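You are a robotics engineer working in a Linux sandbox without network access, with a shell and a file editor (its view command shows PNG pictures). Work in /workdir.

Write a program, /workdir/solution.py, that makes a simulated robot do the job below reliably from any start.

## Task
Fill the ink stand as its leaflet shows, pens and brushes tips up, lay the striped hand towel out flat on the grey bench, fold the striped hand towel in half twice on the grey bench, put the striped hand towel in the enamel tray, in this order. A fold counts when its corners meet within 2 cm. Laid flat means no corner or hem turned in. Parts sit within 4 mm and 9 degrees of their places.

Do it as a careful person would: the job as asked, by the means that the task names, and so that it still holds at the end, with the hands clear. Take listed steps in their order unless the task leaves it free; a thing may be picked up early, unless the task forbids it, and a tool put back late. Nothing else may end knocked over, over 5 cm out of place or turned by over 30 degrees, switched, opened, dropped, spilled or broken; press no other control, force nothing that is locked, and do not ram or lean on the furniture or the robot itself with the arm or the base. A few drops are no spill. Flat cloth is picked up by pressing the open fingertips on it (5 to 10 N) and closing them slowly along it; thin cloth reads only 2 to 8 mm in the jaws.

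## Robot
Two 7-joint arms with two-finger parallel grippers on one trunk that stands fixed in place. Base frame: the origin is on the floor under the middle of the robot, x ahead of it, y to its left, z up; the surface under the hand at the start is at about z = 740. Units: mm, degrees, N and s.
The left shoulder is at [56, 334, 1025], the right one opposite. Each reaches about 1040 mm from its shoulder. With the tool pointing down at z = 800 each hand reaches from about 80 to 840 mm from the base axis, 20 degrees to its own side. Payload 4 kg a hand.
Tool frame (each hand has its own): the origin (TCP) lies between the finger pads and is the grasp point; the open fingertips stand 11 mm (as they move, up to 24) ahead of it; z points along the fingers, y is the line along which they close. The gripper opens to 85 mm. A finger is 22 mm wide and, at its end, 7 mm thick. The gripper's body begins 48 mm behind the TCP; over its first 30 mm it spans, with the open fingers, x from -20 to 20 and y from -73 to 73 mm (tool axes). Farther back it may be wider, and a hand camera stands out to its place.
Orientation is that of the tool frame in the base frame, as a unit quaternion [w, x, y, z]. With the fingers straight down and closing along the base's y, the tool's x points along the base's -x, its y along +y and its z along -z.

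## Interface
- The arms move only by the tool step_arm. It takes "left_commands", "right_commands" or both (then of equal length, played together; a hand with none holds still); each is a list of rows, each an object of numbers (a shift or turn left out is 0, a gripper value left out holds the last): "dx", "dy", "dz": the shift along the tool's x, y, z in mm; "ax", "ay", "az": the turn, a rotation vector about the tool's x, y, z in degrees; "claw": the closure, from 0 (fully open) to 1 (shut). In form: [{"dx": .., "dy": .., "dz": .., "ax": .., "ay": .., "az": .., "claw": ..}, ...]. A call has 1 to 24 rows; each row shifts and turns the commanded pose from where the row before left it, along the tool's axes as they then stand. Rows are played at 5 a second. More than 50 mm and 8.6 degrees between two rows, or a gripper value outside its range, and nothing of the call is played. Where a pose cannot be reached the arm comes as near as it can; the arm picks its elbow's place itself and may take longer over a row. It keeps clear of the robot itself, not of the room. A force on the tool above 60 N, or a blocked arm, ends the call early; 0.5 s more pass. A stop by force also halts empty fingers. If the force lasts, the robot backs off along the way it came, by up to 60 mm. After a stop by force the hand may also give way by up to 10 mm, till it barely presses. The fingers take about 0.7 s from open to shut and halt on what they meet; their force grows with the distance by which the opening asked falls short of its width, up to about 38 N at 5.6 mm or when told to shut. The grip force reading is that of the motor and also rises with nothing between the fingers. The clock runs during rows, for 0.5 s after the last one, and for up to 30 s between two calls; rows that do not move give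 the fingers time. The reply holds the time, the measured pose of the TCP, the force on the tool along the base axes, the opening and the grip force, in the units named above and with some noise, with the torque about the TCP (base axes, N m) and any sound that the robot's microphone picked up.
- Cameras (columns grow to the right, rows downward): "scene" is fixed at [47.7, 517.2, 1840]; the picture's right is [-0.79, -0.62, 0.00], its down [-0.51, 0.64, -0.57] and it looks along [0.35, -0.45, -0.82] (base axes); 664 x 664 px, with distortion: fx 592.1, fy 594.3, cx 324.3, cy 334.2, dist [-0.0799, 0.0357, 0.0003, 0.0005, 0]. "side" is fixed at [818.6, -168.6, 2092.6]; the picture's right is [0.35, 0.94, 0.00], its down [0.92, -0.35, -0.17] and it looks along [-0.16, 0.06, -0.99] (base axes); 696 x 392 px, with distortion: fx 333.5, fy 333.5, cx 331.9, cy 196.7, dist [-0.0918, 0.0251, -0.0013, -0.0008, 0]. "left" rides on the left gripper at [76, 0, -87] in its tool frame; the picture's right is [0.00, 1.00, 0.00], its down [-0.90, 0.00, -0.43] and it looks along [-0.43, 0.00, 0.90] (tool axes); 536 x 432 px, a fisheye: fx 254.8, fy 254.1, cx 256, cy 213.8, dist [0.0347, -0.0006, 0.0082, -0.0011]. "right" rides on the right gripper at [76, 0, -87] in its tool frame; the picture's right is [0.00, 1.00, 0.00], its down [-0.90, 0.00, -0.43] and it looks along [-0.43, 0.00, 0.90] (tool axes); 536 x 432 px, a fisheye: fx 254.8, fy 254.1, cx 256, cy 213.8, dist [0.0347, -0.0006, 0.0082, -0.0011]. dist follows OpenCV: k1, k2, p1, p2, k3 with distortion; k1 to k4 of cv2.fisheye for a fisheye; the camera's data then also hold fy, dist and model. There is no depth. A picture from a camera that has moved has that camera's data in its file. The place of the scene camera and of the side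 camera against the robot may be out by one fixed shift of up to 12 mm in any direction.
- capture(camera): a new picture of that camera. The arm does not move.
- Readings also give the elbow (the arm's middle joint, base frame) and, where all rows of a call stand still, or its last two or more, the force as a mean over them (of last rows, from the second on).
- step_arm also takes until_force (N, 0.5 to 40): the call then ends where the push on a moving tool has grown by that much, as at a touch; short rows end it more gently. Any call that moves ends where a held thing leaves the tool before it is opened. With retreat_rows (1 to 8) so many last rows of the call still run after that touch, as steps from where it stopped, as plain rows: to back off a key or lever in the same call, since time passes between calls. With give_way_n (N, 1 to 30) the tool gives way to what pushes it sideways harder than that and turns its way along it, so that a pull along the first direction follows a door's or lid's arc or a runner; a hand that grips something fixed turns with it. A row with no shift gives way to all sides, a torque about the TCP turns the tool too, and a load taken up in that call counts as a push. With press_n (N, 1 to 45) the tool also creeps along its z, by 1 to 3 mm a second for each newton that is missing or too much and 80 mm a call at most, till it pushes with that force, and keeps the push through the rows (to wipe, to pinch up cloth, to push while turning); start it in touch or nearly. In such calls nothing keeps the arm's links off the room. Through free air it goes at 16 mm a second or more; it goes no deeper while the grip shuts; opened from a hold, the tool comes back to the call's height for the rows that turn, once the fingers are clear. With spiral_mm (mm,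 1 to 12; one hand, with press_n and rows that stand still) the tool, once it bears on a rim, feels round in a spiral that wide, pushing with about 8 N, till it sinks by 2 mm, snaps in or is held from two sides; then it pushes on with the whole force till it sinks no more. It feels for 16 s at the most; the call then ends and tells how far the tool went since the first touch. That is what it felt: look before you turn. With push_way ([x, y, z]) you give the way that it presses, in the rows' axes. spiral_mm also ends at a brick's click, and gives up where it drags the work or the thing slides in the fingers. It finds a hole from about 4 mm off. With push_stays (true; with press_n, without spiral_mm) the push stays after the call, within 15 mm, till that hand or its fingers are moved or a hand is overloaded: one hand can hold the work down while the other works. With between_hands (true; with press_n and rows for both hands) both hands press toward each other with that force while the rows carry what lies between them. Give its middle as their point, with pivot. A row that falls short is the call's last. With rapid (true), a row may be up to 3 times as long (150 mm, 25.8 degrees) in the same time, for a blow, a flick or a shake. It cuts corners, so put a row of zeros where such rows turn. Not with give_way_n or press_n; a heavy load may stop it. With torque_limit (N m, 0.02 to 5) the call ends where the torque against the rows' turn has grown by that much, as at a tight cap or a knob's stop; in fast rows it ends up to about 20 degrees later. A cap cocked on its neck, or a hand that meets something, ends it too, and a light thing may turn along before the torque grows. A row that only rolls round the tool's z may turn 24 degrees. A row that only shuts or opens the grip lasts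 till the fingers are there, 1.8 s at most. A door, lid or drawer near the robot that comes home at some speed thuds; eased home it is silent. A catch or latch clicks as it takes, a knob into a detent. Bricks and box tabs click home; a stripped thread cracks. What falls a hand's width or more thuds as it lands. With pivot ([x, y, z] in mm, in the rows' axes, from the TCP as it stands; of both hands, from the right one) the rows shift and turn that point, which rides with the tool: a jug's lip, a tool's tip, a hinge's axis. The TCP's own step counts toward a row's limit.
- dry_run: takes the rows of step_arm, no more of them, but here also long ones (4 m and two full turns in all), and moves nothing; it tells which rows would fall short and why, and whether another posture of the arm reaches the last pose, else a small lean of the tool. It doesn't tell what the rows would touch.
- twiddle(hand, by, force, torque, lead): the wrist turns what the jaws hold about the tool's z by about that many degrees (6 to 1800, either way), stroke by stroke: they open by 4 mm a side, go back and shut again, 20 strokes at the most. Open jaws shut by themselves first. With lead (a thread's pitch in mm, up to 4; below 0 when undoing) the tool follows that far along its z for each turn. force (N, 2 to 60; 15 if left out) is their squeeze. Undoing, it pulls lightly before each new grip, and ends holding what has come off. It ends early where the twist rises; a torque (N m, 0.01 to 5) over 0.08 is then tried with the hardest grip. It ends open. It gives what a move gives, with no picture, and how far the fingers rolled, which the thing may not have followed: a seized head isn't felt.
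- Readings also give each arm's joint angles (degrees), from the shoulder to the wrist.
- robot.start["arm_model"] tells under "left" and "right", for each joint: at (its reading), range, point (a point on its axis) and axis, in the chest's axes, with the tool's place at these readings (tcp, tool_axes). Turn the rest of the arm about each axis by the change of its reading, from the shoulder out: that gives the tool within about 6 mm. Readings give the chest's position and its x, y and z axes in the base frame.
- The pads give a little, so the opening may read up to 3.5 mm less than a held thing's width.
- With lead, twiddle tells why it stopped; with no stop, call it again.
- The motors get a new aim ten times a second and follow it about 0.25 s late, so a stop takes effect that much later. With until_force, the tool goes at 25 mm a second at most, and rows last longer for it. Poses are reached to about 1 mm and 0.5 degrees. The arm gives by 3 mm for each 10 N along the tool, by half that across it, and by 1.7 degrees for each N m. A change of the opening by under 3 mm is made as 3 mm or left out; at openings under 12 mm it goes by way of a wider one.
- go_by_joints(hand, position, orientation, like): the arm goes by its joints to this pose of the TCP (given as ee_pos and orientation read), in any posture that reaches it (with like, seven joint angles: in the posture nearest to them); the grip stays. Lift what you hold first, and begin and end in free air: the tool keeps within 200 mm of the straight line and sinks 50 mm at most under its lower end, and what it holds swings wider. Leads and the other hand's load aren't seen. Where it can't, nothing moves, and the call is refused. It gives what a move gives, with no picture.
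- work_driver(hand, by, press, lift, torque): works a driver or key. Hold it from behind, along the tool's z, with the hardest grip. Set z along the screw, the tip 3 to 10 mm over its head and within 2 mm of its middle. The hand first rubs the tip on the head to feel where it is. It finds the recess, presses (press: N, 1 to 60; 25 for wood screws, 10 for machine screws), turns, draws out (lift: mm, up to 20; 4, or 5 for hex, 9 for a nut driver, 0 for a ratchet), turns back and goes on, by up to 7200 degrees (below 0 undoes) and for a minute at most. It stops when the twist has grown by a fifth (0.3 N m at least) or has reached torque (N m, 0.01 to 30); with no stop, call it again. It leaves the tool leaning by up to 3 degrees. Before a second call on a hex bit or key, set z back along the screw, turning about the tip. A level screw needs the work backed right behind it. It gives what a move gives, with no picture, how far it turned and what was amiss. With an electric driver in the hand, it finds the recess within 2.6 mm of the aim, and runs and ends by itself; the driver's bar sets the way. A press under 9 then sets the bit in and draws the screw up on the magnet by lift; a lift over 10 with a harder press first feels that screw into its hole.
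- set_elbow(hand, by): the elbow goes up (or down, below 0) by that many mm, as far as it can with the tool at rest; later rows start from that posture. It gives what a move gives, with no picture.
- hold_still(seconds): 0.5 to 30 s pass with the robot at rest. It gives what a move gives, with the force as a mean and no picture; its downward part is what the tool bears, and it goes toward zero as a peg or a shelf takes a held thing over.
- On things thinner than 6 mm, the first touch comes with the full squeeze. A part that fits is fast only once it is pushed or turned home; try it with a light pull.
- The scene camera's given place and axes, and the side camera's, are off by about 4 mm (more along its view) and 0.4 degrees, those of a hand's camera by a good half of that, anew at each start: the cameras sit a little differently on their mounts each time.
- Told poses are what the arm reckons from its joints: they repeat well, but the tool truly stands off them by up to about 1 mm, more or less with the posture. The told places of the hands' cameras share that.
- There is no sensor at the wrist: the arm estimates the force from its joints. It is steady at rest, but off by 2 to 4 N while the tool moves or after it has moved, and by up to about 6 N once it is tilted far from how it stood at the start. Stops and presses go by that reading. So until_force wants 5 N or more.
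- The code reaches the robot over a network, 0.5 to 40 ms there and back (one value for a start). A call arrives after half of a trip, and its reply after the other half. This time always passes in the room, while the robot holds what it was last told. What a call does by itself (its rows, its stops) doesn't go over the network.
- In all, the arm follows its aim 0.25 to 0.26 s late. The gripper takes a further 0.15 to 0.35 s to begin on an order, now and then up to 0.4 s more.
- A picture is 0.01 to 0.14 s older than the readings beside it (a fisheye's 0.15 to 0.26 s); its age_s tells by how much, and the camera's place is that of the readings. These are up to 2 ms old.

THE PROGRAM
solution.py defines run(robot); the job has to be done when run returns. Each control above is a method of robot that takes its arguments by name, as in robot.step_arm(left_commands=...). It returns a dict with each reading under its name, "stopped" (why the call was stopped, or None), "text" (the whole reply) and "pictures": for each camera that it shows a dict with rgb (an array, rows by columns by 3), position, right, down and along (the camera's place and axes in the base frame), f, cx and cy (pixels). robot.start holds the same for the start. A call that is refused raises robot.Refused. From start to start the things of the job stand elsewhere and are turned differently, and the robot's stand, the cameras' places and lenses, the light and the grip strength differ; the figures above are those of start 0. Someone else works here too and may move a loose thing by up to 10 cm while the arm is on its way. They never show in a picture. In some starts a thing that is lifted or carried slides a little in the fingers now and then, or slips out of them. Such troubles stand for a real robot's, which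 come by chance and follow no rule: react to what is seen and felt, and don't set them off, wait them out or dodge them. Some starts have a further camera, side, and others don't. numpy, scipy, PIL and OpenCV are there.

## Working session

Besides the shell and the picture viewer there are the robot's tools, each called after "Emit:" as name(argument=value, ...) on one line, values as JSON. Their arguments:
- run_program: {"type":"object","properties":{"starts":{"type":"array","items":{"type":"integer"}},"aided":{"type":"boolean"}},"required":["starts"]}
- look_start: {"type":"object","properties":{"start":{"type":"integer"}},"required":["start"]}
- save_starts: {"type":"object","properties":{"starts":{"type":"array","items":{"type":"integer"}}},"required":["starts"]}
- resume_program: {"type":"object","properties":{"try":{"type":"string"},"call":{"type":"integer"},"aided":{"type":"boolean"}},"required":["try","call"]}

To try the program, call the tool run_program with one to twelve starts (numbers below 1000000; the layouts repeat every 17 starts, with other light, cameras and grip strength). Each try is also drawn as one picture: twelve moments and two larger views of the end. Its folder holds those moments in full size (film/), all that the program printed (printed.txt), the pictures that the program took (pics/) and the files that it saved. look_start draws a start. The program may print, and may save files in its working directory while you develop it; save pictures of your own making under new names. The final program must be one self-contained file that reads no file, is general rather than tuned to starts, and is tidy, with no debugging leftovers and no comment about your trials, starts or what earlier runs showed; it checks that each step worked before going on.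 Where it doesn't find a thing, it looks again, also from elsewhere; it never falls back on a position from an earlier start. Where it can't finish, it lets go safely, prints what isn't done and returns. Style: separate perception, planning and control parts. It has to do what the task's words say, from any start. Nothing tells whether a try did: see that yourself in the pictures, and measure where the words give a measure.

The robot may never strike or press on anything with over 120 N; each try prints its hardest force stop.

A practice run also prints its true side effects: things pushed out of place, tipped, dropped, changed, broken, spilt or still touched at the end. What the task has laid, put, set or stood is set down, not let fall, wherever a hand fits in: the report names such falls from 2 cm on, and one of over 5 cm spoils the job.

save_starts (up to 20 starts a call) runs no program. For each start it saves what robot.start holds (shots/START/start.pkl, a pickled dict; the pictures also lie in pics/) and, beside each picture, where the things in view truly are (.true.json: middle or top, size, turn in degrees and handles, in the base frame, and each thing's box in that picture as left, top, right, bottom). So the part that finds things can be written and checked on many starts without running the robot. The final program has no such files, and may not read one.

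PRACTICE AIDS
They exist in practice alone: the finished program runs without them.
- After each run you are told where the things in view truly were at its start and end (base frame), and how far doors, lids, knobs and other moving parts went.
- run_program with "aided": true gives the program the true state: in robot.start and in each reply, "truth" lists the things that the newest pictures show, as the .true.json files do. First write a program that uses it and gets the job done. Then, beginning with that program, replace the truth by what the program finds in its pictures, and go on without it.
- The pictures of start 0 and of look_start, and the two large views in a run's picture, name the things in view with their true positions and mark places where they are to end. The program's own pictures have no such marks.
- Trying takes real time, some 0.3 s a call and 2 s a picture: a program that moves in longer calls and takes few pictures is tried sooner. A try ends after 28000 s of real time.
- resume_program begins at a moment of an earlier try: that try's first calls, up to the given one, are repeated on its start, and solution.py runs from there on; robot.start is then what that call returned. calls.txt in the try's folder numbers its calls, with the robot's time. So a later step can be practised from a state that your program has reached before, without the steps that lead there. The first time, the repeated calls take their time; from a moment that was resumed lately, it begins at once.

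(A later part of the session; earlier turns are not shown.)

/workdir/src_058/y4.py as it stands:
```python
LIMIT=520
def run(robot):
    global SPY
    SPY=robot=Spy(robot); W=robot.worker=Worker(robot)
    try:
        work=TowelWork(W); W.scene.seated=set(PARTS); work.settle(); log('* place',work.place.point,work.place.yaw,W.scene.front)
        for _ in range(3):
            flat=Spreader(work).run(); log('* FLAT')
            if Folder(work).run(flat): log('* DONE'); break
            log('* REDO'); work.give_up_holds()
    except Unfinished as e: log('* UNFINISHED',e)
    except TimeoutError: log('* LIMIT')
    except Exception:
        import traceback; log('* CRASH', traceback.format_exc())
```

```bash
cd /workdir && cat src/d_hands.py src/y9.py src/y4.py src/y6.py src/z_log.py; cat k23.py
```

```text
# --------------------------------------------------------------------------------------
# Control: the arms
# --------------------------------------------------------------------------------------

class Hands:
    """Plays paths of tool poses on the arms and keeps track of the commanded poses."""

    ROWS_PER_CALL = 24

    def __init__(self, robot):
        self.robot = robot
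        self.reading = robot.start
        self.arms = {hand: Arm(robot.start, hand) for hand in HANDS}
        self.aim = {hand: self.pose(hand) for hand in HANDS}

    def pose(self, hand):
        w, x, y, z = self.reading[hand + "_orientation"]
        return Pose(np.array(self.reading[hand + "_ee_pos"], float), Rotation.from_quat([x, y, z, w]).as_matrix())

    def joints(self, hand):
        return np.array(self.reading[hand + "_joint angles"], float)

    def opening(self, hand):
        return float(self.reading[hand + "_gripper_width"])

    def grip_force(self, hand):
        return float(self.reading[hand + "_grasp_force"])

    def picture(self, camera):
        return self.robot.capture(camera=camera)["pictures"][camera]

    def rest(self, seconds=0.5):
        self.reading = {**self.reading, **self.robot.hold_still(seconds=seconds)}

    def forget_press(self, hands):
        """After a press the commanded pose is not known; in free air it is the measured one."""
        for hand in hands:
            self.aim[hand] = Pose(self.pose(hand).point, self.aim[hand].axes)

    def swing(self, hand, goal, joints):
        """Go by the joints into a posture, in as many parts as keep each near a straight line; tell whether it got there."""
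        arm, first = self.arms[hand], self.joints(hand)
        bulge = np.linalg.norm(arm.links((first + joints) / 2)[0].point - (self.aim[hand].point + goal.point) / 2)
        parts = 1 + int(np.sqrt(bulge / 95.0))
        for part in range(1, parts + 1):
            like = first + (joints - first) * part / parts
            pose = goal if part == parts else arm.links(like)[0]
            x, y, z, w = Rotation.from_matrix(pose.axes).as_quat().tolist()
            try:
                reply = self.robot.go_by_joints(hand=hand, position=pose.point.tolist(), orientation=[w, x, y, z], like=like.tolist())
            except self.robot.Refused:
                return False
            self.reading = {**self.reading, **reply}
            self.aim[hand] = self.pose(hand)
            if reply["stopped"]:
                return False
        return True

    def play(self, paths, openings=None, **options):
        """Play one pose per row for each hand in `paths`; return why it stopped, or None."""
        length = len(next(iter(paths.values())))
        for first in range(0, length, self.ROWS_PER_CALL):
            commands = {}
            for hand, path in paths.items():
                rows = []
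                for index in range(first, min(length, first + self.ROWS_PER_CALL)):
                    last, pose = self.aim[hand], path[index]
                    swing = Rotation.from_matrix(last.axes.T @ pose.axes).as_rotvec(degrees=True)
                    row = dict(zip(("dx", "dy", "dz", "ax", "ay", "az"), map(float, [*last.local(pose.point), *swing])))
                    if openings is not None:
                        row["claw"] = float(np.clip(1.0 - openings[index] / 85.0, 0.0, 1.0))
                    rows.append(row)
                    self.aim[hand] = pose
                commands[hand + "_commands"] = rows
            self.reading = self.robot.step_arm(**commands, **options)
            stopped = self.reading["stopped"] or ("out of reach" if "out of reach" in self.reading["text"] else None)
            for hand in paths:
                if stopped:
                    self.aim[hand] = self.pose(hand)
                elif "press_n" in options:
                    self.aim[hand] = Pose(self.pose(hand).point, self.aim[hand].axes)
            if stopped:
                return stopped
        return None

    def follow(self, routes, step=45.0, opening=None, **options):
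        """Go through waypoints in straight lines; the hands pass theirs at the same time."""
        paths = {hand: [] for hand in routes}
        last = dict(self.aim)
        for waypoints in zip(*routes.values()):
            goals = dict(zip(routes, waypoints))
            rows = max(rows_needed(hand, last[hand], goals[hand], step) for hand in routes)
            for hand in routes:
                paths[hand] += line_of(hand, last[hand], goals[hand], rows)
            last.update(goals)
        length = len(next(iter(paths.values())))
        return self.play(paths, None if opening is None else [opening] * length, **options)

    def move(self, hand, *waypoints, **options):
        return self.follow({hand: waypoints}, **options)

    def stay(self, hands, rows, opening=None, **options):
        paths = {hand: [self.aim[hand]] * rows for hand in hands}
        return self.play(paths, None if opening is None else [opening] * rows, **options)



def corners(): return np.array(SPY.T['striped hand towel']['own_corners'], float)
def run(robot):
    global SPY
    SPY=robot=Spy(robot); W=robot.worker=Worker(robot); H=W.hands
    v={**dict(tilt=0.,press=9.,op=78.,step=6.1,level=0,dy=0.,split=0,side=0,pre=0),**V}; log('* V',v)
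    H.rest(); H.picture('left'); c0=corners()
    def say(w):
        r=H.reading; c=corners()
        log('*',w,*['%s lean %s F %.1f Tx %.2f w %.1f'%(h[0],np.round(facing_and_lean(h,H.pose(h).axes)[1:],2).tolist(),r[h+'_wrist_force'][2],r[h+'_wrist_torque'][0],H.opening(h)) for h in HANDS],'dy',((c-c0)[:,1]*-np.sign(c0[:,1]-c0[:,1].mean())).astype(int))
    log('* y',c0[:,1]); say('above')
    tools={}
    for h in HANDS:
        f=facing_and_lean(h,H.pose(h).axes); lean=np.round(f[1:]/7.)*7.+[0,v['tilt']*-SIDE[h]]
        tip=tip_of(H.pose(h)); tools[h]=tip_pose((tip[0],tip[1]+v['dy'],BENCH_Z+5.),f[0],lean)
    def gather(op,last,names=HANDS):
        H.follow({h:[t.shifted(UP*20)] for h,t in tools.items()},opening=op)
        H.follow({h:[tools[h]] for h in names},until_force=10.); H.stay(names,7,press_n=v['press']); say('pressed'); s0=dict(H.aim)
        ops=[*np.linspace(op,max(last,14.),int((op-max(last,14.))/v['step'])+2)[1:],*[0.]*(last==0)]
        for part in np.array_split(ops,v['split'] or 1):
            s=H.play({h:[s0[h].shifted([0,v['side']*(op-w)/2,0]).at_height(H.aim[h].point[2]) for w in part] for h in names},list(part),press_n=v['press']); say('closed %s'%(s or ''))
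    if v['pre']: gather(v['pre'],v['pre']-20.); H.follow({h:[t.shifted(UP*15)] for h,t in tools.items()}); H.forget_press(HANDS)
    gather(v['op'],0)
    H.follow({h:[H.aim[h].shifted(UP*12)] for h in HANDS}); say('up')
LIMIT=480
def run(robot):
    global SPY
    SPY=robot=Spy(robot); W=robot.worker=Worker(robot)
    try:
        work=TowelWork(W); W.scene.seated=set(PARTS); work.settle(); log('* place',work.place.point,work.place.yaw,W.scene.front)
        for _ in range(3):
            flat=Spreader(work).run(); log('* FLAT')
            if Folder(work).run(flat): log('* DONE'); break
            log('* REDO'); work.give_up_holds()
    except Unfinished as e: log('* UNFINISHED',e)
    except TimeoutError: log('* LIMIT')
    except Exception:
        import traceback; log('* CRASH', traceback.format_exc())
LIMIT=1000
def run(robot):
    global SPY
    SPY=robot=Spy(robot); W=robot.worker=Worker(robot); filler=StandFiller(W); W.survey()
    for name,step in (('STAND',filler.run),('TOWEL',lambda:put_towel_away(W)),('CHECK',filler.fill),('PARK',W.stand_back)):
        try: step(); log('*',name,'DONE t%.0f'%SPY.last['t'])
        except Unfinished as e: log('*',name,'UNFINISHED',e)
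        except TimeoutError: log('* LIMIT'); break
        except Exception:
            import traceback; log('* CRASH', traceback.format_exc())
import sys as _sys, os as _os, re as _re, pickle as _pickle, time as _time
np.set_printoptions(precision=1, suppress=True, linewidth=220)
_logf = open('log.txt', 'w', buffering=1)
_print = print
def log(*a): _print(*a, file=_logf)
try: RUN, START = [int(a) for a in _re.findall(r'\d+', _os.path.basename(_os.getcwd()))[:2]]
except Exception: RUN = START = 0
LIMIT = 700
class Spy:
    def __init__(s, robot):
        if 'arm_model' not in robot.start: robot.start.update({k: v for k, v in _pickle.load(open('/workdir/shots/%d/start.pkl' % (START % 17), 'rb')).items() if k in ('arm_model',)})
        s.r = robot; s.start = robot.start; s.Refused = robot.Refused; s.n = 0; s.T = {}; s.last = robot.start; s.note(robot.start); s.t0 = _time.time()
    def note(s, o):
        for t in o.get('truth') or []: s.T[t['name']] = t
    def step_arm(s, **k):
        if s.last['t'] - s.start['t'] > LIMIT: raise TimeoutError('limit')
        o = s.r.step_arm(**k); s.n += 1; s.note(o); s.last = o
        opt = {a: (np.round(np.asarray(b, float), 2).tolist()) for a, b in k.items() if not a.endswith('_commands')}
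        for h in HANDS:
            if h + '_commands' in k:
                ex = [l[:110] for l in o['text'].split('\n') if ('out of reach' in l or 'first touch' in l or 'sound' in l or 'short' in l or 'clear of' in l)]
                el = o[h + '_elbow']; s.wall = s.T['grey bench']['top'][1] - 590 if 'grey bench' in s.T else -9999
                if 'passed its' in (o['stopped'] or '') or 'block' in (o['stopped'] or ''): ex.append('STOP %s %s %s' % (np.array(o[h + '_joint angles']), el, o['stopped']))
                if el[2] < 1000 or el[1] < s.wall + 130: ex.append('ELBOW %s' % el)
                log('  #%d t%.0f %s' % (s.n, o['t'], h[0].upper()), len(k[h + '_commands']), np.array(o[h + '_ee_pos']), 'w%.1f g%.0f' % (o[h + '_gripper_width'], o[h + '_grasp_force']), 'F', np.array(o[h + '_wrist_force']), opt or '', (o['stopped'] or '')[8:90], *ex)
        return o
    def capture(s, camera):
        o = s.r.capture(camera=camera); s.n += 1; s.note(o)
        rec = {k: v for k, v in s.last.items() if k.endswith(('_pos', '_orientation', '_width', 'angles'))}
        rec['truth'] = o.get('truth'); rec['tag'] = _sys._getframe(3).f_code.co_name + '<' + _sys._getframe(4).f_code.co_name; W = getattr(s, 'worker', None)
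        if W and camera in HANDS: rec['mount'] = W.mount_error[camera]; rec['bench'] = W.bench_tone[camera]
        _pickle.dump(rec, open('cap%03d.pkl' % s.n, 'wb'))
        log('  #%d cap' % s.n, camera, rec['tag'], 'wall %.0f' % (_time.time() - s.t0))
        return o
    def __getattr__(s, n):
        f = getattr(s.r, n)
        def g(**k):
            try: o = f(**k)
            except s.Refused as e: log('* REFUSED', n, str(e)[:300]); raise
            s.n += 1; s.note(o); s.last = {**s.last, **o}
            if n != 'hold_still': log('  #%d t%.0f' % (s.n, o.get('t', 0)), n, k.get('hand'), np.array(k.get('like', [])), np.array(o.get('%s_joint angles' % k.get('hand'), [])), o.get('stopped'))
            return o
        return g

def note(what, *a):
    T = SPY.T; out = []; part = None
    if sys_caller() in ('TowelWork', 'Spreader', 'Folder'): return towel_note(what, *a)
    for x in a:
        if isinstance(x, Part): part = x; out.append(x.colour)
        elif isinstance(x, Pose):
            t = T.get(part.name if part else 'ink stand')
            c = x.place(UP * part.shape.height / 2) if part else x.point - UP * 13
            out.append('%s yaw %.1f tilt %.0f' % (c, x.yaw, tilt_of(x)))
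            if t: out.append('ERR %s %.1f' % (c - t['centre'], wrap(x.yaw - t['yaw'], 90)))
        elif isinstance(x, np.ndarray): out.append(np.array2string(x, precision=2))
        elif isinstance(x, float): out.append('%.2f' % x)
        else: out.append(x)
    if what == 'examine': out.append('c%.2f' % getattr(fit_part, 'miss', 0))
    if part and what in ('touch', 'spiral', 'seated', 'not seated', 'sight') and part.name in T and 'ink stand' in T:
        t, st = T[part.name], T['ink stand']; F = level_frame(st['centre'], SEAT_Z + part.shape.height / 2, st['yaw'] + 90)
        out.append('TRUE off %s yaw %d tilt %d stand %s %s' % (F.local(t['centre']) - at(part.seat, 0), t['yaw'] - st['yaw'], t['tilt'], st['centre'][:2], st['yaw']))
    log('*', what, *out)

def sys_caller(): return type(_sys._getframe(2).f_locals.get('self')).__name__
def towel_note(what, *a):
    t = SPY.T.get('striped hand towel', {}); c = np.array(t.get('own_corners', np.zeros((4, 3))), float); out = []
    for x in a:
        if isinstance(x, Cloth):
            out.append('area %.2f' % (x.area / TOWEL_LENGTH / TOWEL_WIDTH)); cl = x
        elif isinstance(x, list) and x and isinstance(x[0], Corner):
            for k in x[:5]:
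                d = np.linalg.norm(c[:, :2] - k.point, axis=1); i = d.argmin()
                if k.score > 0.4: out.append('%s%.2f h%.0f f%.0f %s' % ('S' if k.striped else 'C', k.score, k.height, k.free, 'c%d:%.0f' % (i, d[i]) if d[i] < 25 else 'FALSE'))
        elif isinstance(x, Pose): out.append('%s %.1f' % (x.point[:2], x.yaw))
        elif isinstance(x, float): out.append('%.1f' % x)
        elif what == 'open' and isinstance(x, list): out.append(' '.join(''.join('+' if q > 0 else '-' for q in k) for k in x))
        else: out.append(x)
    if what in ('inspect', 'fold seen', 'trail'):
        im = draw_cloth(cl, a[2] if what == 'inspect' else [], c); cv2.imwrite('i%03d.jpg' % SPY.n, im[..., ::-1])
    if what.startswith('fold'): out.append('meet %s' % np.array([np.linalg.norm(c[i] - c[j]) for i, j in ((0, 3), (1, 2), (0, 1), (2, 3), (0, 2), (1, 3))]).astype(int))
    if what in ('open', 'slid') or what == 'fold plan': out.append('diag %d' % (np.linalg.norm(c[0] - c[2]) - np.linalg.norm(c[1] - c[3])))
    if what.startswith('fold s') or what == 'fold dragged': out.append('y %s' % c[:, 1].astype(int))
    if what in ('released', 'slid') or what.startswith('fold'): out.append('x %s' % (c[:, 0] - SPY.worker.scene.front).astype(int))
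    if what == 'took':
        for h in a[0]:
            d = np.linalg.norm(c - tip_of(SPY.worker.hands.pose(h)), axis=1); out.append('%s->c%d:%.0f' % (h[0], d.argmin(), d.min()))
    log('*', '#%d t%.0f' % (SPY.n, SPY.last['t']), what, *out, '| open', t.get('lies_open'), 'top %.0f' % (t.get('top_z', 0) - 740), 'z', (c[:, 2] - 740).astype(int))
def draw_cloth(C, corners, truth):
    t = C.plan.tones; g = t[..., 0] - (t[..., 1] + t[..., 2]) / 3
    im = np.ascontiguousarray(np.uint8(np.clip(np.exp(np.stack([g + t[..., 1], g, g + t[..., 2]], -1)) * 125, 0, 255))); P = C.plan; q = lambda p: tuple(int(round(a)) for a in P.cells(p))
    for p in C.outline()[::3]: im[q(p)[1], q(p)[0]] = (255, 255, 0)
    corners = [c for c in corners if c.score > 0.4]
    for c in corners:
        col = (255, 0, 0) if c.striped else (0, 200, 0)
        cv2.line(im, q(c.point), q(c.point + c.long * 40), col, 1); cv2.line(im, q(c.point), q(c.point + c.short * 20), col, 1)
    for i, p in enumerate(truth): cv2.circle(im, q(C.view.on_level(C.view.project(np.array(p)), P.z)), 5, [(255, 0, 0), (0, 160, 0), (255, 0, 255), (0, 0, 0)][i], 2)
    im = np.ascontiguousarray(im[::-1, ::-1]); H, W = im.shape[:2]
    for c in corners: u, v = q(c.point); cv2.putText(im, '%d h%d' % (c.score * 100, c.height), (W - u + 5, H - v - 5), 0, 0.55, (255, 255, 0), 1)
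    im = np.ascontiguousarray(im[40:-40, 60:-60]); cv2.putText(im, '%d #%d' % (START, SPY.n), (5, 20), 0, 0.7, (255, 255, 255), 2)
    return im
import glob,re,sys,pickle,os,numpy as np
np.set_printoptions(precision=0,suppress=True,linewidth=200)
for f in sorted(glob.glob((sys.argv[1] if len(sys.argv)>1 else 'runs/0[4-9]*_*')+'/log.txt')):
    d=os.path.dirname(f); prev=None
    for l in open(f,errors='ignore'):
        if 'fold seen' in l:
            n=int(re.search(r'#(\d+)',l).group(1))
            p=d+'/cap%03d.pkl'%n
            if not os.path.exists(p): continue
            t=[t for t in pickle.load(open(p,'rb'))['truth'] or [] if t['name'].startswith('striped')]
            if not t: continue
            c=np.array(t[0]['own_corners'],float)
            sp=max(np.linalg.norm(c[i]-c[j]) for i in range(4) for j in range(4))
            if sp<60:
                r=c-[*c.mean(0)[:2],740]
                print(d[5:],'#%d'%n,'tray' if 'in tray' in l else 'fold','%.0f'%sp,' '.join(str(q) for q in r), '| pre', prev)
            else: prev=' '.join(str(q) for q in np.array([c[0]-c[1],c[3]-c[2]]))+' y %s'%c[:,1]
```

```bash
cd /workdir && cat src/b4_towel.py; sed -n 1,102p src/a_head.py
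```

```text
# --------------------------------------------------------------------------------------
# Perception: the towel
# --------------------------------------------------------------------------------------

TOWEL_LENGTH, TOWEL_WIDTH = 354.0, 256.0
STRIPE_PERIOD, STRIPE_WIDTH = 44.4, 8.0
CLOTH_Z = BENCH_Z + 1.5
SIDES = ((1, 1), (1, -1), (-1, 1), (-1, -1))


@dataclass
class Corner:
    """A corner of the towel with the ways of its two hems. Stripes run along the short hem; at one end one lies on it."""
    point: np.ndarray
    long: np.ndarray
    short: np.ndarray
    striped: bool
    score: float
    height: float = 0.0
    free: float = 0.0

    def inside(self, along_long, along_short):
        return self.point + self.long * along_long + self.short * along_short


def grid(first, second):
    return np.stack(np.meshgrid(first, second), -1).reshape(-1, 2).astype(float)


class Cloth:
    """The towel as it shows in one view, seen from above at the level where it lies."""

    def __init__(self, view, scene, middle, level=CLOTH_Z, tray=False):
        self.view = view
        self.plan = plan = Plan([view], middle - [240.0, 330.0], middle + [240.0, 330.0], level, 1.0)
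        light, red, blue = np.moveaxis(plan.tones, -1, 0)
        self.stripe = np.clip((blue - red - 0.08) / 0.3, 0.0, 1.0) * (red < 0.0) * (blue + red < 0.2)
        cream = np.maximum((red - blue - 0.03) / 0.08, (light - 0.06) / 0.14) * (red < 0.14) * (blue > -0.17) * (light > -0.7)
        self.cover = np.clip(np.maximum(cream, 2.0 * self.stripe), 0.0, 1.0)
        other = ~plan.seen | (plan.xy[..., 0] < scene.front - 14.0)
        if scene.tray is not None and not tray:
            other |= plan.inside(footprint(scene.tray, TRAY_SIZE + 16.0))
        if scene.stand is not None:
            other |= plan.inside(footprint(scene.stand, STAND_SIZE + 2.0))
        other |= scene.resample(scene.behind, plan)
        cloth = opened(closed((self.cover > 0.5) & ~other, 3), 3)
        pieces = blobs(cloth & grown(cloth & (plan.xy[..., 0] > scene.front + 8.0), 23), 2500)
        self.mask = max(pieces, key=lambda piece: self.stripe[piece].sum(), default=np.zeros_like(other))
        self.mask = ndimage.binary_fill_holes(self.mask)
        self.cover = np.where(shrunk(self.mask, 3), 1.0, self.cover * grown(self.mask, 4)).astype(np.float32)
        self.hidden = grown(other, 2)
        self.at_edge = plan.area(self.mask & (plan.xy[..., 0] < scene.front + 9.0)) > 200.0

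    @property
    def area(self):
        return self.plan.area(self.mask)

    def covered(self, points):
        """The share of these points that the towel covers, of those that are in view."""
        seen = self.plan.values(~self.hidden, points) > 0.5
        return float((self.plan.values(self.mask, points)[seen] > 0.5).sum() / max(1, seen.sum()))

    def stripes(self):
        return opened((self.stripe > 0.6) & self.mask, 1)

    def trail(self, tip, side):
        """How far from a hand at `tip` the stripes run on away from the robot: the least of those strips on its inner side that are in view."""
        ahead, inward = ((self.plan.xy[self.stripes()] - tip) * [1.0, -side]).T
        strips = [middle for middle in (45.0, 90.0, 135.0) if self.plan.values(~self.hidden, tip + [130.0, -side * (middle + 20.0)]) > 0.5]
        return min(ahead[np.abs(inward - middle) < 26.0].max(initial=0.0) for middle in strips or [45.0])

    def outline(self):
        contours, _ = cv2.findContours(self.mask.astype(np.uint8), cv2.RETR_EXTERNAL, cv2.CHAIN_APPROX_NONE)
        return self.plan.points(max(contours, key=len)[:, 0]) if contours else np.zeros((0, 2))

    def stripe_heading(self):
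        """The way the stripes run, from -90 to 90, and how well they agree on it, from 0 to 1."""
        along_x, along_y = np.gradient(cv2.GaussianBlur(self.stripe.astype(np.float32), (0, 0), 2.0))
        doubled = ((along_x + 1j * along_y) ** 2)[shrunk(self.mask, 8)]
        return wrap(np.degrees(np.angle(doubled.sum())) / 2 + 90.0, 180.0), abs(doubled.sum()) / (abs(doubled).sum() + 1e-9)

    def shear(self, frame):
        """By how many degrees the open towel's stripes stand off square to its long hems."""
        local = frame.local(np.c_[self.outline(), np.zeros(len(self.outline()))])
        hems = [local[(np.abs(local[:, 0] - side * TOWEL_WIDTH / 2) < 15.0) & (np.abs(local[:, 1]) < TOWEL_LENGTH / 2 - 25.0)] for side in (1, -1)]
        slopes = [np.polyfit(hem[:, 1], hem[:, 0], 1)[0] for hem in hems if len(hem) > 200]
        return float(self.stripe_heading()[0] - frame.yaw + np.degrees(np.mean(slopes))) if slopes else 0.0

    def tips(self):
        """Points a little inside the ends that stick out farthest, and last the middle."""
        core = self.plan.xy[shrunk(self.mask, 13)]
        if len(core) == 0:
            return []
        middle, tips = core.mean(0), []
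        ends = [core[np.argmax(core @ way(angle))] for angle in range(0, 360, 15)]
        for end in sorted(ends, key=lambda end: -distance(end, middle)):
            if all(distance(end, tip) > 50.0 for tip in tips):
                tips.append(end)
        return tips + [core[np.linalg.norm(core - middle, axis=1).argmin()]]

    def corner_scores(self, points, longs, shorts, striped):
        """How well bare bench, cloth and stripes lie around each of these would-be corners, from 0 to 1."""
        def mean(image, offsets):
            return self.plan.values(image, points[:, None] + offsets[:, :1] * longs[:, None] + offsets[:, 1:] * shorts[:, None]).mean(1)

        along, across = np.arange(2.0, 31.0, 4.0), np.arange(4.0, 27.0, 5.0)
        first = 0.0 if striped else STRIPE_PERIOD - STRIPE_WIDTH
        bare = 1.0 - np.maximum(self.cover, 0.5 * self.hidden)
        score = mean(bare, grid(along, [-2.5, -6.0])) * mean(bare, grid([-2.5, -6.0], along))
        score *= mean(self.cover, grid(along, [2.0, 5.0])) * mean(self.cover, grid([2.0, 5.0], along))
        score *= 1.0 - mean(self.stripe, grid(np.arange(13.0 if striped else 4.0, 31.0, 3.0), across))
        return score * (0.35 + 0.65 * mean(self.stripe, grid([first + 2.5, first + 5.5], across)))

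    def free_hem(self, corner):
        """How far from a corner its short hem runs along bare bench, with no other layer over it."""
        along = np.arange(6.0, 80.0, 2.0)
        first = 0.0 if corner.striped else STRIPE_PERIOD - STRIPE_WIDTH

        def most(image, offsets):
            return np.max([self.plan.values(image, corner.inside(offset, along[:, None])) for offset in offsets], 0)

        clear = (most(1.0 - self.cover, (-4.0, -8.0, -12.0)) > 0.5) & (most(self.stripe, first + np.arange(-6.0, 15.0, 3.0)) > 0.4)
        return float(along[np.argmin(np.r_[clear[:-1], False])])

    def best_corner(self, point, inward, reach, swing, kinds):
        """The likeliest corner near a point, with its bisector near the heading `inward`."""
        best = None
        for step, turn_step in ((2.0, 5.0), (0.7, 1.7)):
            steps, angles = np.arange(-reach, reach + 0.1, step), inward + np.arange(-swing, swing + 0.1, turn_step)
            points = np.repeat(point + grid(steps, steps), len(angles), 0)
            angles = np.tile(angles, len(steps) ** 2)
            for striped, sense in kinds:
                longs, shorts = way(angles - 45.0 * sense).T, way(angles + 45.0 * sense).T
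                scores = self.corner_scores(points, longs, shorts, striped)
                index = scores.argmax()
                if best is None or scores[index] > best.score:
                    best = Corner(points[index], longs[index], shorts[index], striped, float(scores[index]))
            point, inward, reach, swing, kinds = best.point, heading(best.long + best.short), 1.4, 3.4, [kind_of(best)]
        return best

    def corners(self, least=0.25):
        """The corners that lie free on the bench, the clearest first."""
        outline, found = self.outline(), []
        if len(outline) < 64:
            return found
        before, after = np.roll(outline, 16, 0) - outline, np.roll(outline, -16, 0) - outline
        bend = (before * after).sum(1) / (np.linalg.norm(before, axis=1) * np.linalg.norm(after, axis=1) + 1e-6)
        convex = self.plan.values(self.mask, outline + (before + after) / 4) > 0.5
        for index in np.flatnonzero((bend > -0.62) & (bend == ndimage.maximum_filter1d(bend, 21, mode="wrap")) & convex):
            inward = heading(unit(before[index]) + unit(after[index]))
            corner = self.best_corner(outline[index] - way(inward), inward, 6.0, 20.0, [(striped, sense) for striped in (True, False) for sense in (1, -1)])
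            if corner.score > least and all(distance(corner.point, other.point) > 12.0 for other in found):
                found.append(corner)
        return sorted(found, key=lambda corner: -corner.score)


def kind_of(corner):
    return corner.striped, int(np.sign(wrap(heading(corner.short) - heading(corner.long))))


def seen_twice(first, second, corner):
    """The corner where two views agree on it: one that stands off the bench shows at different places in them."""
    near, far = first.view.camera.point, second.view.camera.point
    best = None
    for height in np.arange(0.0, 56.0, 5.0):
        point = near + (at(corner.point, CLOTH_Z) - near) * (1.0 - height / (near[2] - CLOTH_Z))
        shown = far + (point - far) * (far[2] - CLOTH_Z) / (far[2] - point[2])
        other = second.best_corner(shown[:2], heading(corner.long + corner.short), 2.0, 5.0, [kind_of(corner)])
        if best is None or other.score > best.score:
            best = other
    rays = np.array([near - at(corner.point, CLOTH_Z), far - at(best.point, CLOTH_Z)])
    slopes = rays[:, :2] / rays[:, 2:]
    height = float(np.clip((best.point - corner.point) @ (slopes[0] - slopes[1]) / (np.sum((slopes[0] - slopes[1]) ** 2) + 1e-4), 0.0, 60.0))
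    point = corner.point + slopes[0] * height if height > 15.0 else (corner.point + best.point) / 2
    return Corner(point, corner.long, corner.short, corner.striped, (corner.score + best.score) / 2, height, first.free_hem(corner))


def corner_of(frame, x, y):
    """The corner of an open towel on the side x, y (each 1 or -1) of its frame, which has x along the stripes."""
    point = frame.place([x * TOWEL_WIDTH / 2, y * TOWEL_LENGTH / 2, 0.0])[:2]
    return Corner(point, -y * frame.axes[:2, 1], -x * frame.axes[:2, 0], False, 1.0, 0.0, 78.0)


def rough_frame(cloth):
    """The frame of a towel that lies mostly open, from its stripes and its outline; None if it does not."""
    if cloth.area < 0.45 * TOWEL_LENGTH * TOWEL_WIDTH:
        return None
    yaw, agreement = cloth.stripe_heading()
    axes = turn_z(yaw)[:2, :2]
    low, high = np.percentile(cloth.plan.xy[cloth.mask] @ axes, (0.3, 99.7), axis=0)
    middle = axes @ [high[0] - TOWEL_WIDTH / 2 if cloth.at_edge else (low[0] + high[0]) / 2, (low[1] + high[1]) / 2]
    inside = grid(np.linspace(-0.48, 0.48, 20) * TOWEL_WIDTH, np.linspace(-0.48, 0.48, 28) * TOWEL_LENGTH)
    return level_frame(middle, BENCH_Z, yaw) if agreement > 0.85 and cloth.covered(middle + inside @ axes.T) > 0.86 else None


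def open_frame(cloth, corners):
    """If the towel lies mostly open: its frame, and by their sides those of its corners that lie out."""
    rough, found = rough_frame(cloth), {}
    if rough is None:
        return None, found
    for side in SIDES:
        near = [corner for corner in corners if corner.score > 0.5 and distance(corner.point, corner_of(rough, *side).point) < 24.0]
        if near and angle_between(near[0].long, corner_of(rough, *side).long) < 25.0:
            found[side] = near[0]
    if len(found) < 2:
        return rough, {}
    points, sides = np.array([corner.point for corner in found.values()]), np.array(list(found))

    def misses(guess):
        placed = guess[:2] + sides * [TOWEL_WIDTH / 2, TOWEL_LENGTH / 2] @ turn_z(guess[2])[:2, :2].T
        return np.r_[(placed - points).ravel(), guess[2] - rough.yaw]

    fit = least_squares(misses, [*rough.point[:2], rough.yaw], loss="soft_l1", f_scale=3.0)
    lengths = np.linalg.norm(fit.fun[:-1].reshape(-1, 2), axis=1)
    return level_frame(fit.x[:2], BENCH_Z, fit.x[2]), {side: corner for (side, corner), length in zip(found.items(), lengths) if length < 10.5}


def lies_flat(cloth, frame, found, curl):
    """Whether all corners lie out, none curled higher than `curl`, and the towel covers its frame up to the rim on all sides."""
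    if len(found) < 4 or max(corner.height for corner in found.values()) > curl:
        return False
    along = np.linspace(-1.0, 1.0, 30)
    rims = [grid([side], along) for side in (1, -1)] + [grid(along, [side]) for side in (1, -1)]
    return all(cloth.covered(frame.point[:2] + rim * [TOWEL_WIDTH / 2 - 11.0, TOWEL_LENGTH / 2 - 11.0] @ frame.axes[:2, :2].T) > 0.9 for rim in rims)


@dataclass
class Folded:
    """The outline of the folded towel: a frame with x across its long side, its size, and how much of that it fills."""
    frame: Pose
    breadth: float
    depth: float
    filled: float

    @classmethod
    def of(cls, cloth):
        if not cloth.mask.any():
            return None
        middle, angle, breadth, depth = cloth.plan.rectangle(cloth.mask)
        return cls(level_frame(middle, BENCH_Z, wrap(angle - 90.0, 180.0)), breadth, depth, cloth.area / (breadth * depth))

    def measures(self, size, spare):
        """Whether it has about this breadth and depth: layers that miss each other make it larger."""
        excess = np.array([self.breadth, self.depth]) - size
        return bool(((-20.0 < excess) & (excess < spare)).all() and self.filled > 0.86 and abs(self.frame.yaw) < 25.0)


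def lies_in_tray(cloth, tray):
    """Whether the stripes show inside the tray alone, on a patch the size of the folded towel."""
    stripes = cloth.stripes()
    if cloth.plan.area(stripes) < 2.0 * STRIPE_WIDTH * TOWEL_WIDTH / 2:
        return False
    _, _, length, width = cloth.plan.rectangle(stripes)
    outside = stripes & ~cloth.plan.inside(footprint(tray, TRAY_SIZE))
    return bool(cloth.plan.area(outside) < 60.0 and length < 200.0 and width < 160.0)


def clear_corners(corners):
    return [corner for corner in corners if corner.score > 0.55 and corner.height < 16.0]


def corner_merit(corner):
    """How sure a pinch there is to take this corner and nothing else."""
    return corner.score + min(corner.free, 50.0) / 100.0
"""Fill the ink stand, then flatten the towel, fold it twice and put it in the tray.

The file has four parts: geometry, perception (pictures to poses), planning (poses to
hand poses) and control (the arms, and the steps of the job with their checks).
Units are mm, degrees and N, in the robot's base frame.
"""
from dataclasses import dataclass, field, replace

import cv2
import numpy as np
from scipy import ndimage
from scipy.optimize import least_squares, minimize
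from scipy.spatial.transform import Rotation

# --------------------------------------------------------------------------------------
# Geometry
# --------------------------------------------------------------------------------------

BENCH_Z = 740.0
HANDS = ("left", "right")
SIDE = {"left": 1.0, "right": -1.0}
CAMERA_MOUNT = np.array([76.0, 0.0, -87.0])
FINGER_REACH = 24.0
UP = np.array([0.0, 0.0, 1.0])


def unit(vector):
    vector = np.asarray(vector, float)
    return vector / (np.linalg.norm(vector) + 1e-12)


def heading(vector):
    return float(np.degrees(np.arctan2(vector[1], vector[0])))


def angle_between(a, b):
    return float(np.degrees(np.arccos(np.clip(unit(a) @ unit(b), -1.0, 1.0))))


def way(angle):
    """The level unit vector with this heading."""
    return np.array([np.cos(np.radians(angle)), np.sin(np.radians(angle))])


def wrap(angle, period=360.0, middle=0.0):
    return (angle - middle + period / 2) % period - period / 2 + middle


def turn(vector):
    """The matrix of a rotation vector given in degrees."""
    return Rotation.from_rotvec(vector, degrees=True).as_matrix()


def turn_z(angle):
    return turn([0.0, 0.0, angle])


def at(xy, z):
    return np.array([xy[0], xy[1], z], float)


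def distance(a, b):
    """Level distance between two points."""
    return float(np.hypot(a[0] - b[0], a[1] - b[1]))


def tool_axes(facing, lean=(0.0, 0.0)):
    """Tool axes with the camera at heading `facing` and the wrist leaning towards `lean`."""
    return turn([-lean[1], lean[0], 0.0]) @ turn_z(facing) @ np.diag([1.0, -1.0, -1.0])


def facing_and_lean(hand, axes):
    """The inverse of tool_axes, with the facing inside the range of that hand's wrist."""
    back = -axes[:, 2]
    lean = unit(back[:2]) * np.degrees(np.arccos(np.clip(back[2], -1.0, 1.0)))
    facing = heading(turn([lean[1], -lean[0], 0.0]) @ axes[:, 0])
    return np.array([wrap(facing, middle=-45.0 * SIDE[hand]), *lean])


@dataclass
class Pose:
    """A frame: of a tool, or of a thing."""
    point: np.ndarray
    axes: np.ndarray

    def place(self, local):
        return np.asarray(local, float) @ self.axes.T + self.point

    def local(self, points):
        return (np.asarray(points, float) - self.point) @ self.axes

    def shifted(self, shift):
        return Pose(self.point + np.asarray(shift, float), self.axes)

    def at_height(self, z):
        return Pose(at(self.point, z), self.axes)

    @property
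    def yaw(self):
        return heading(self.axes[:, 0])
```

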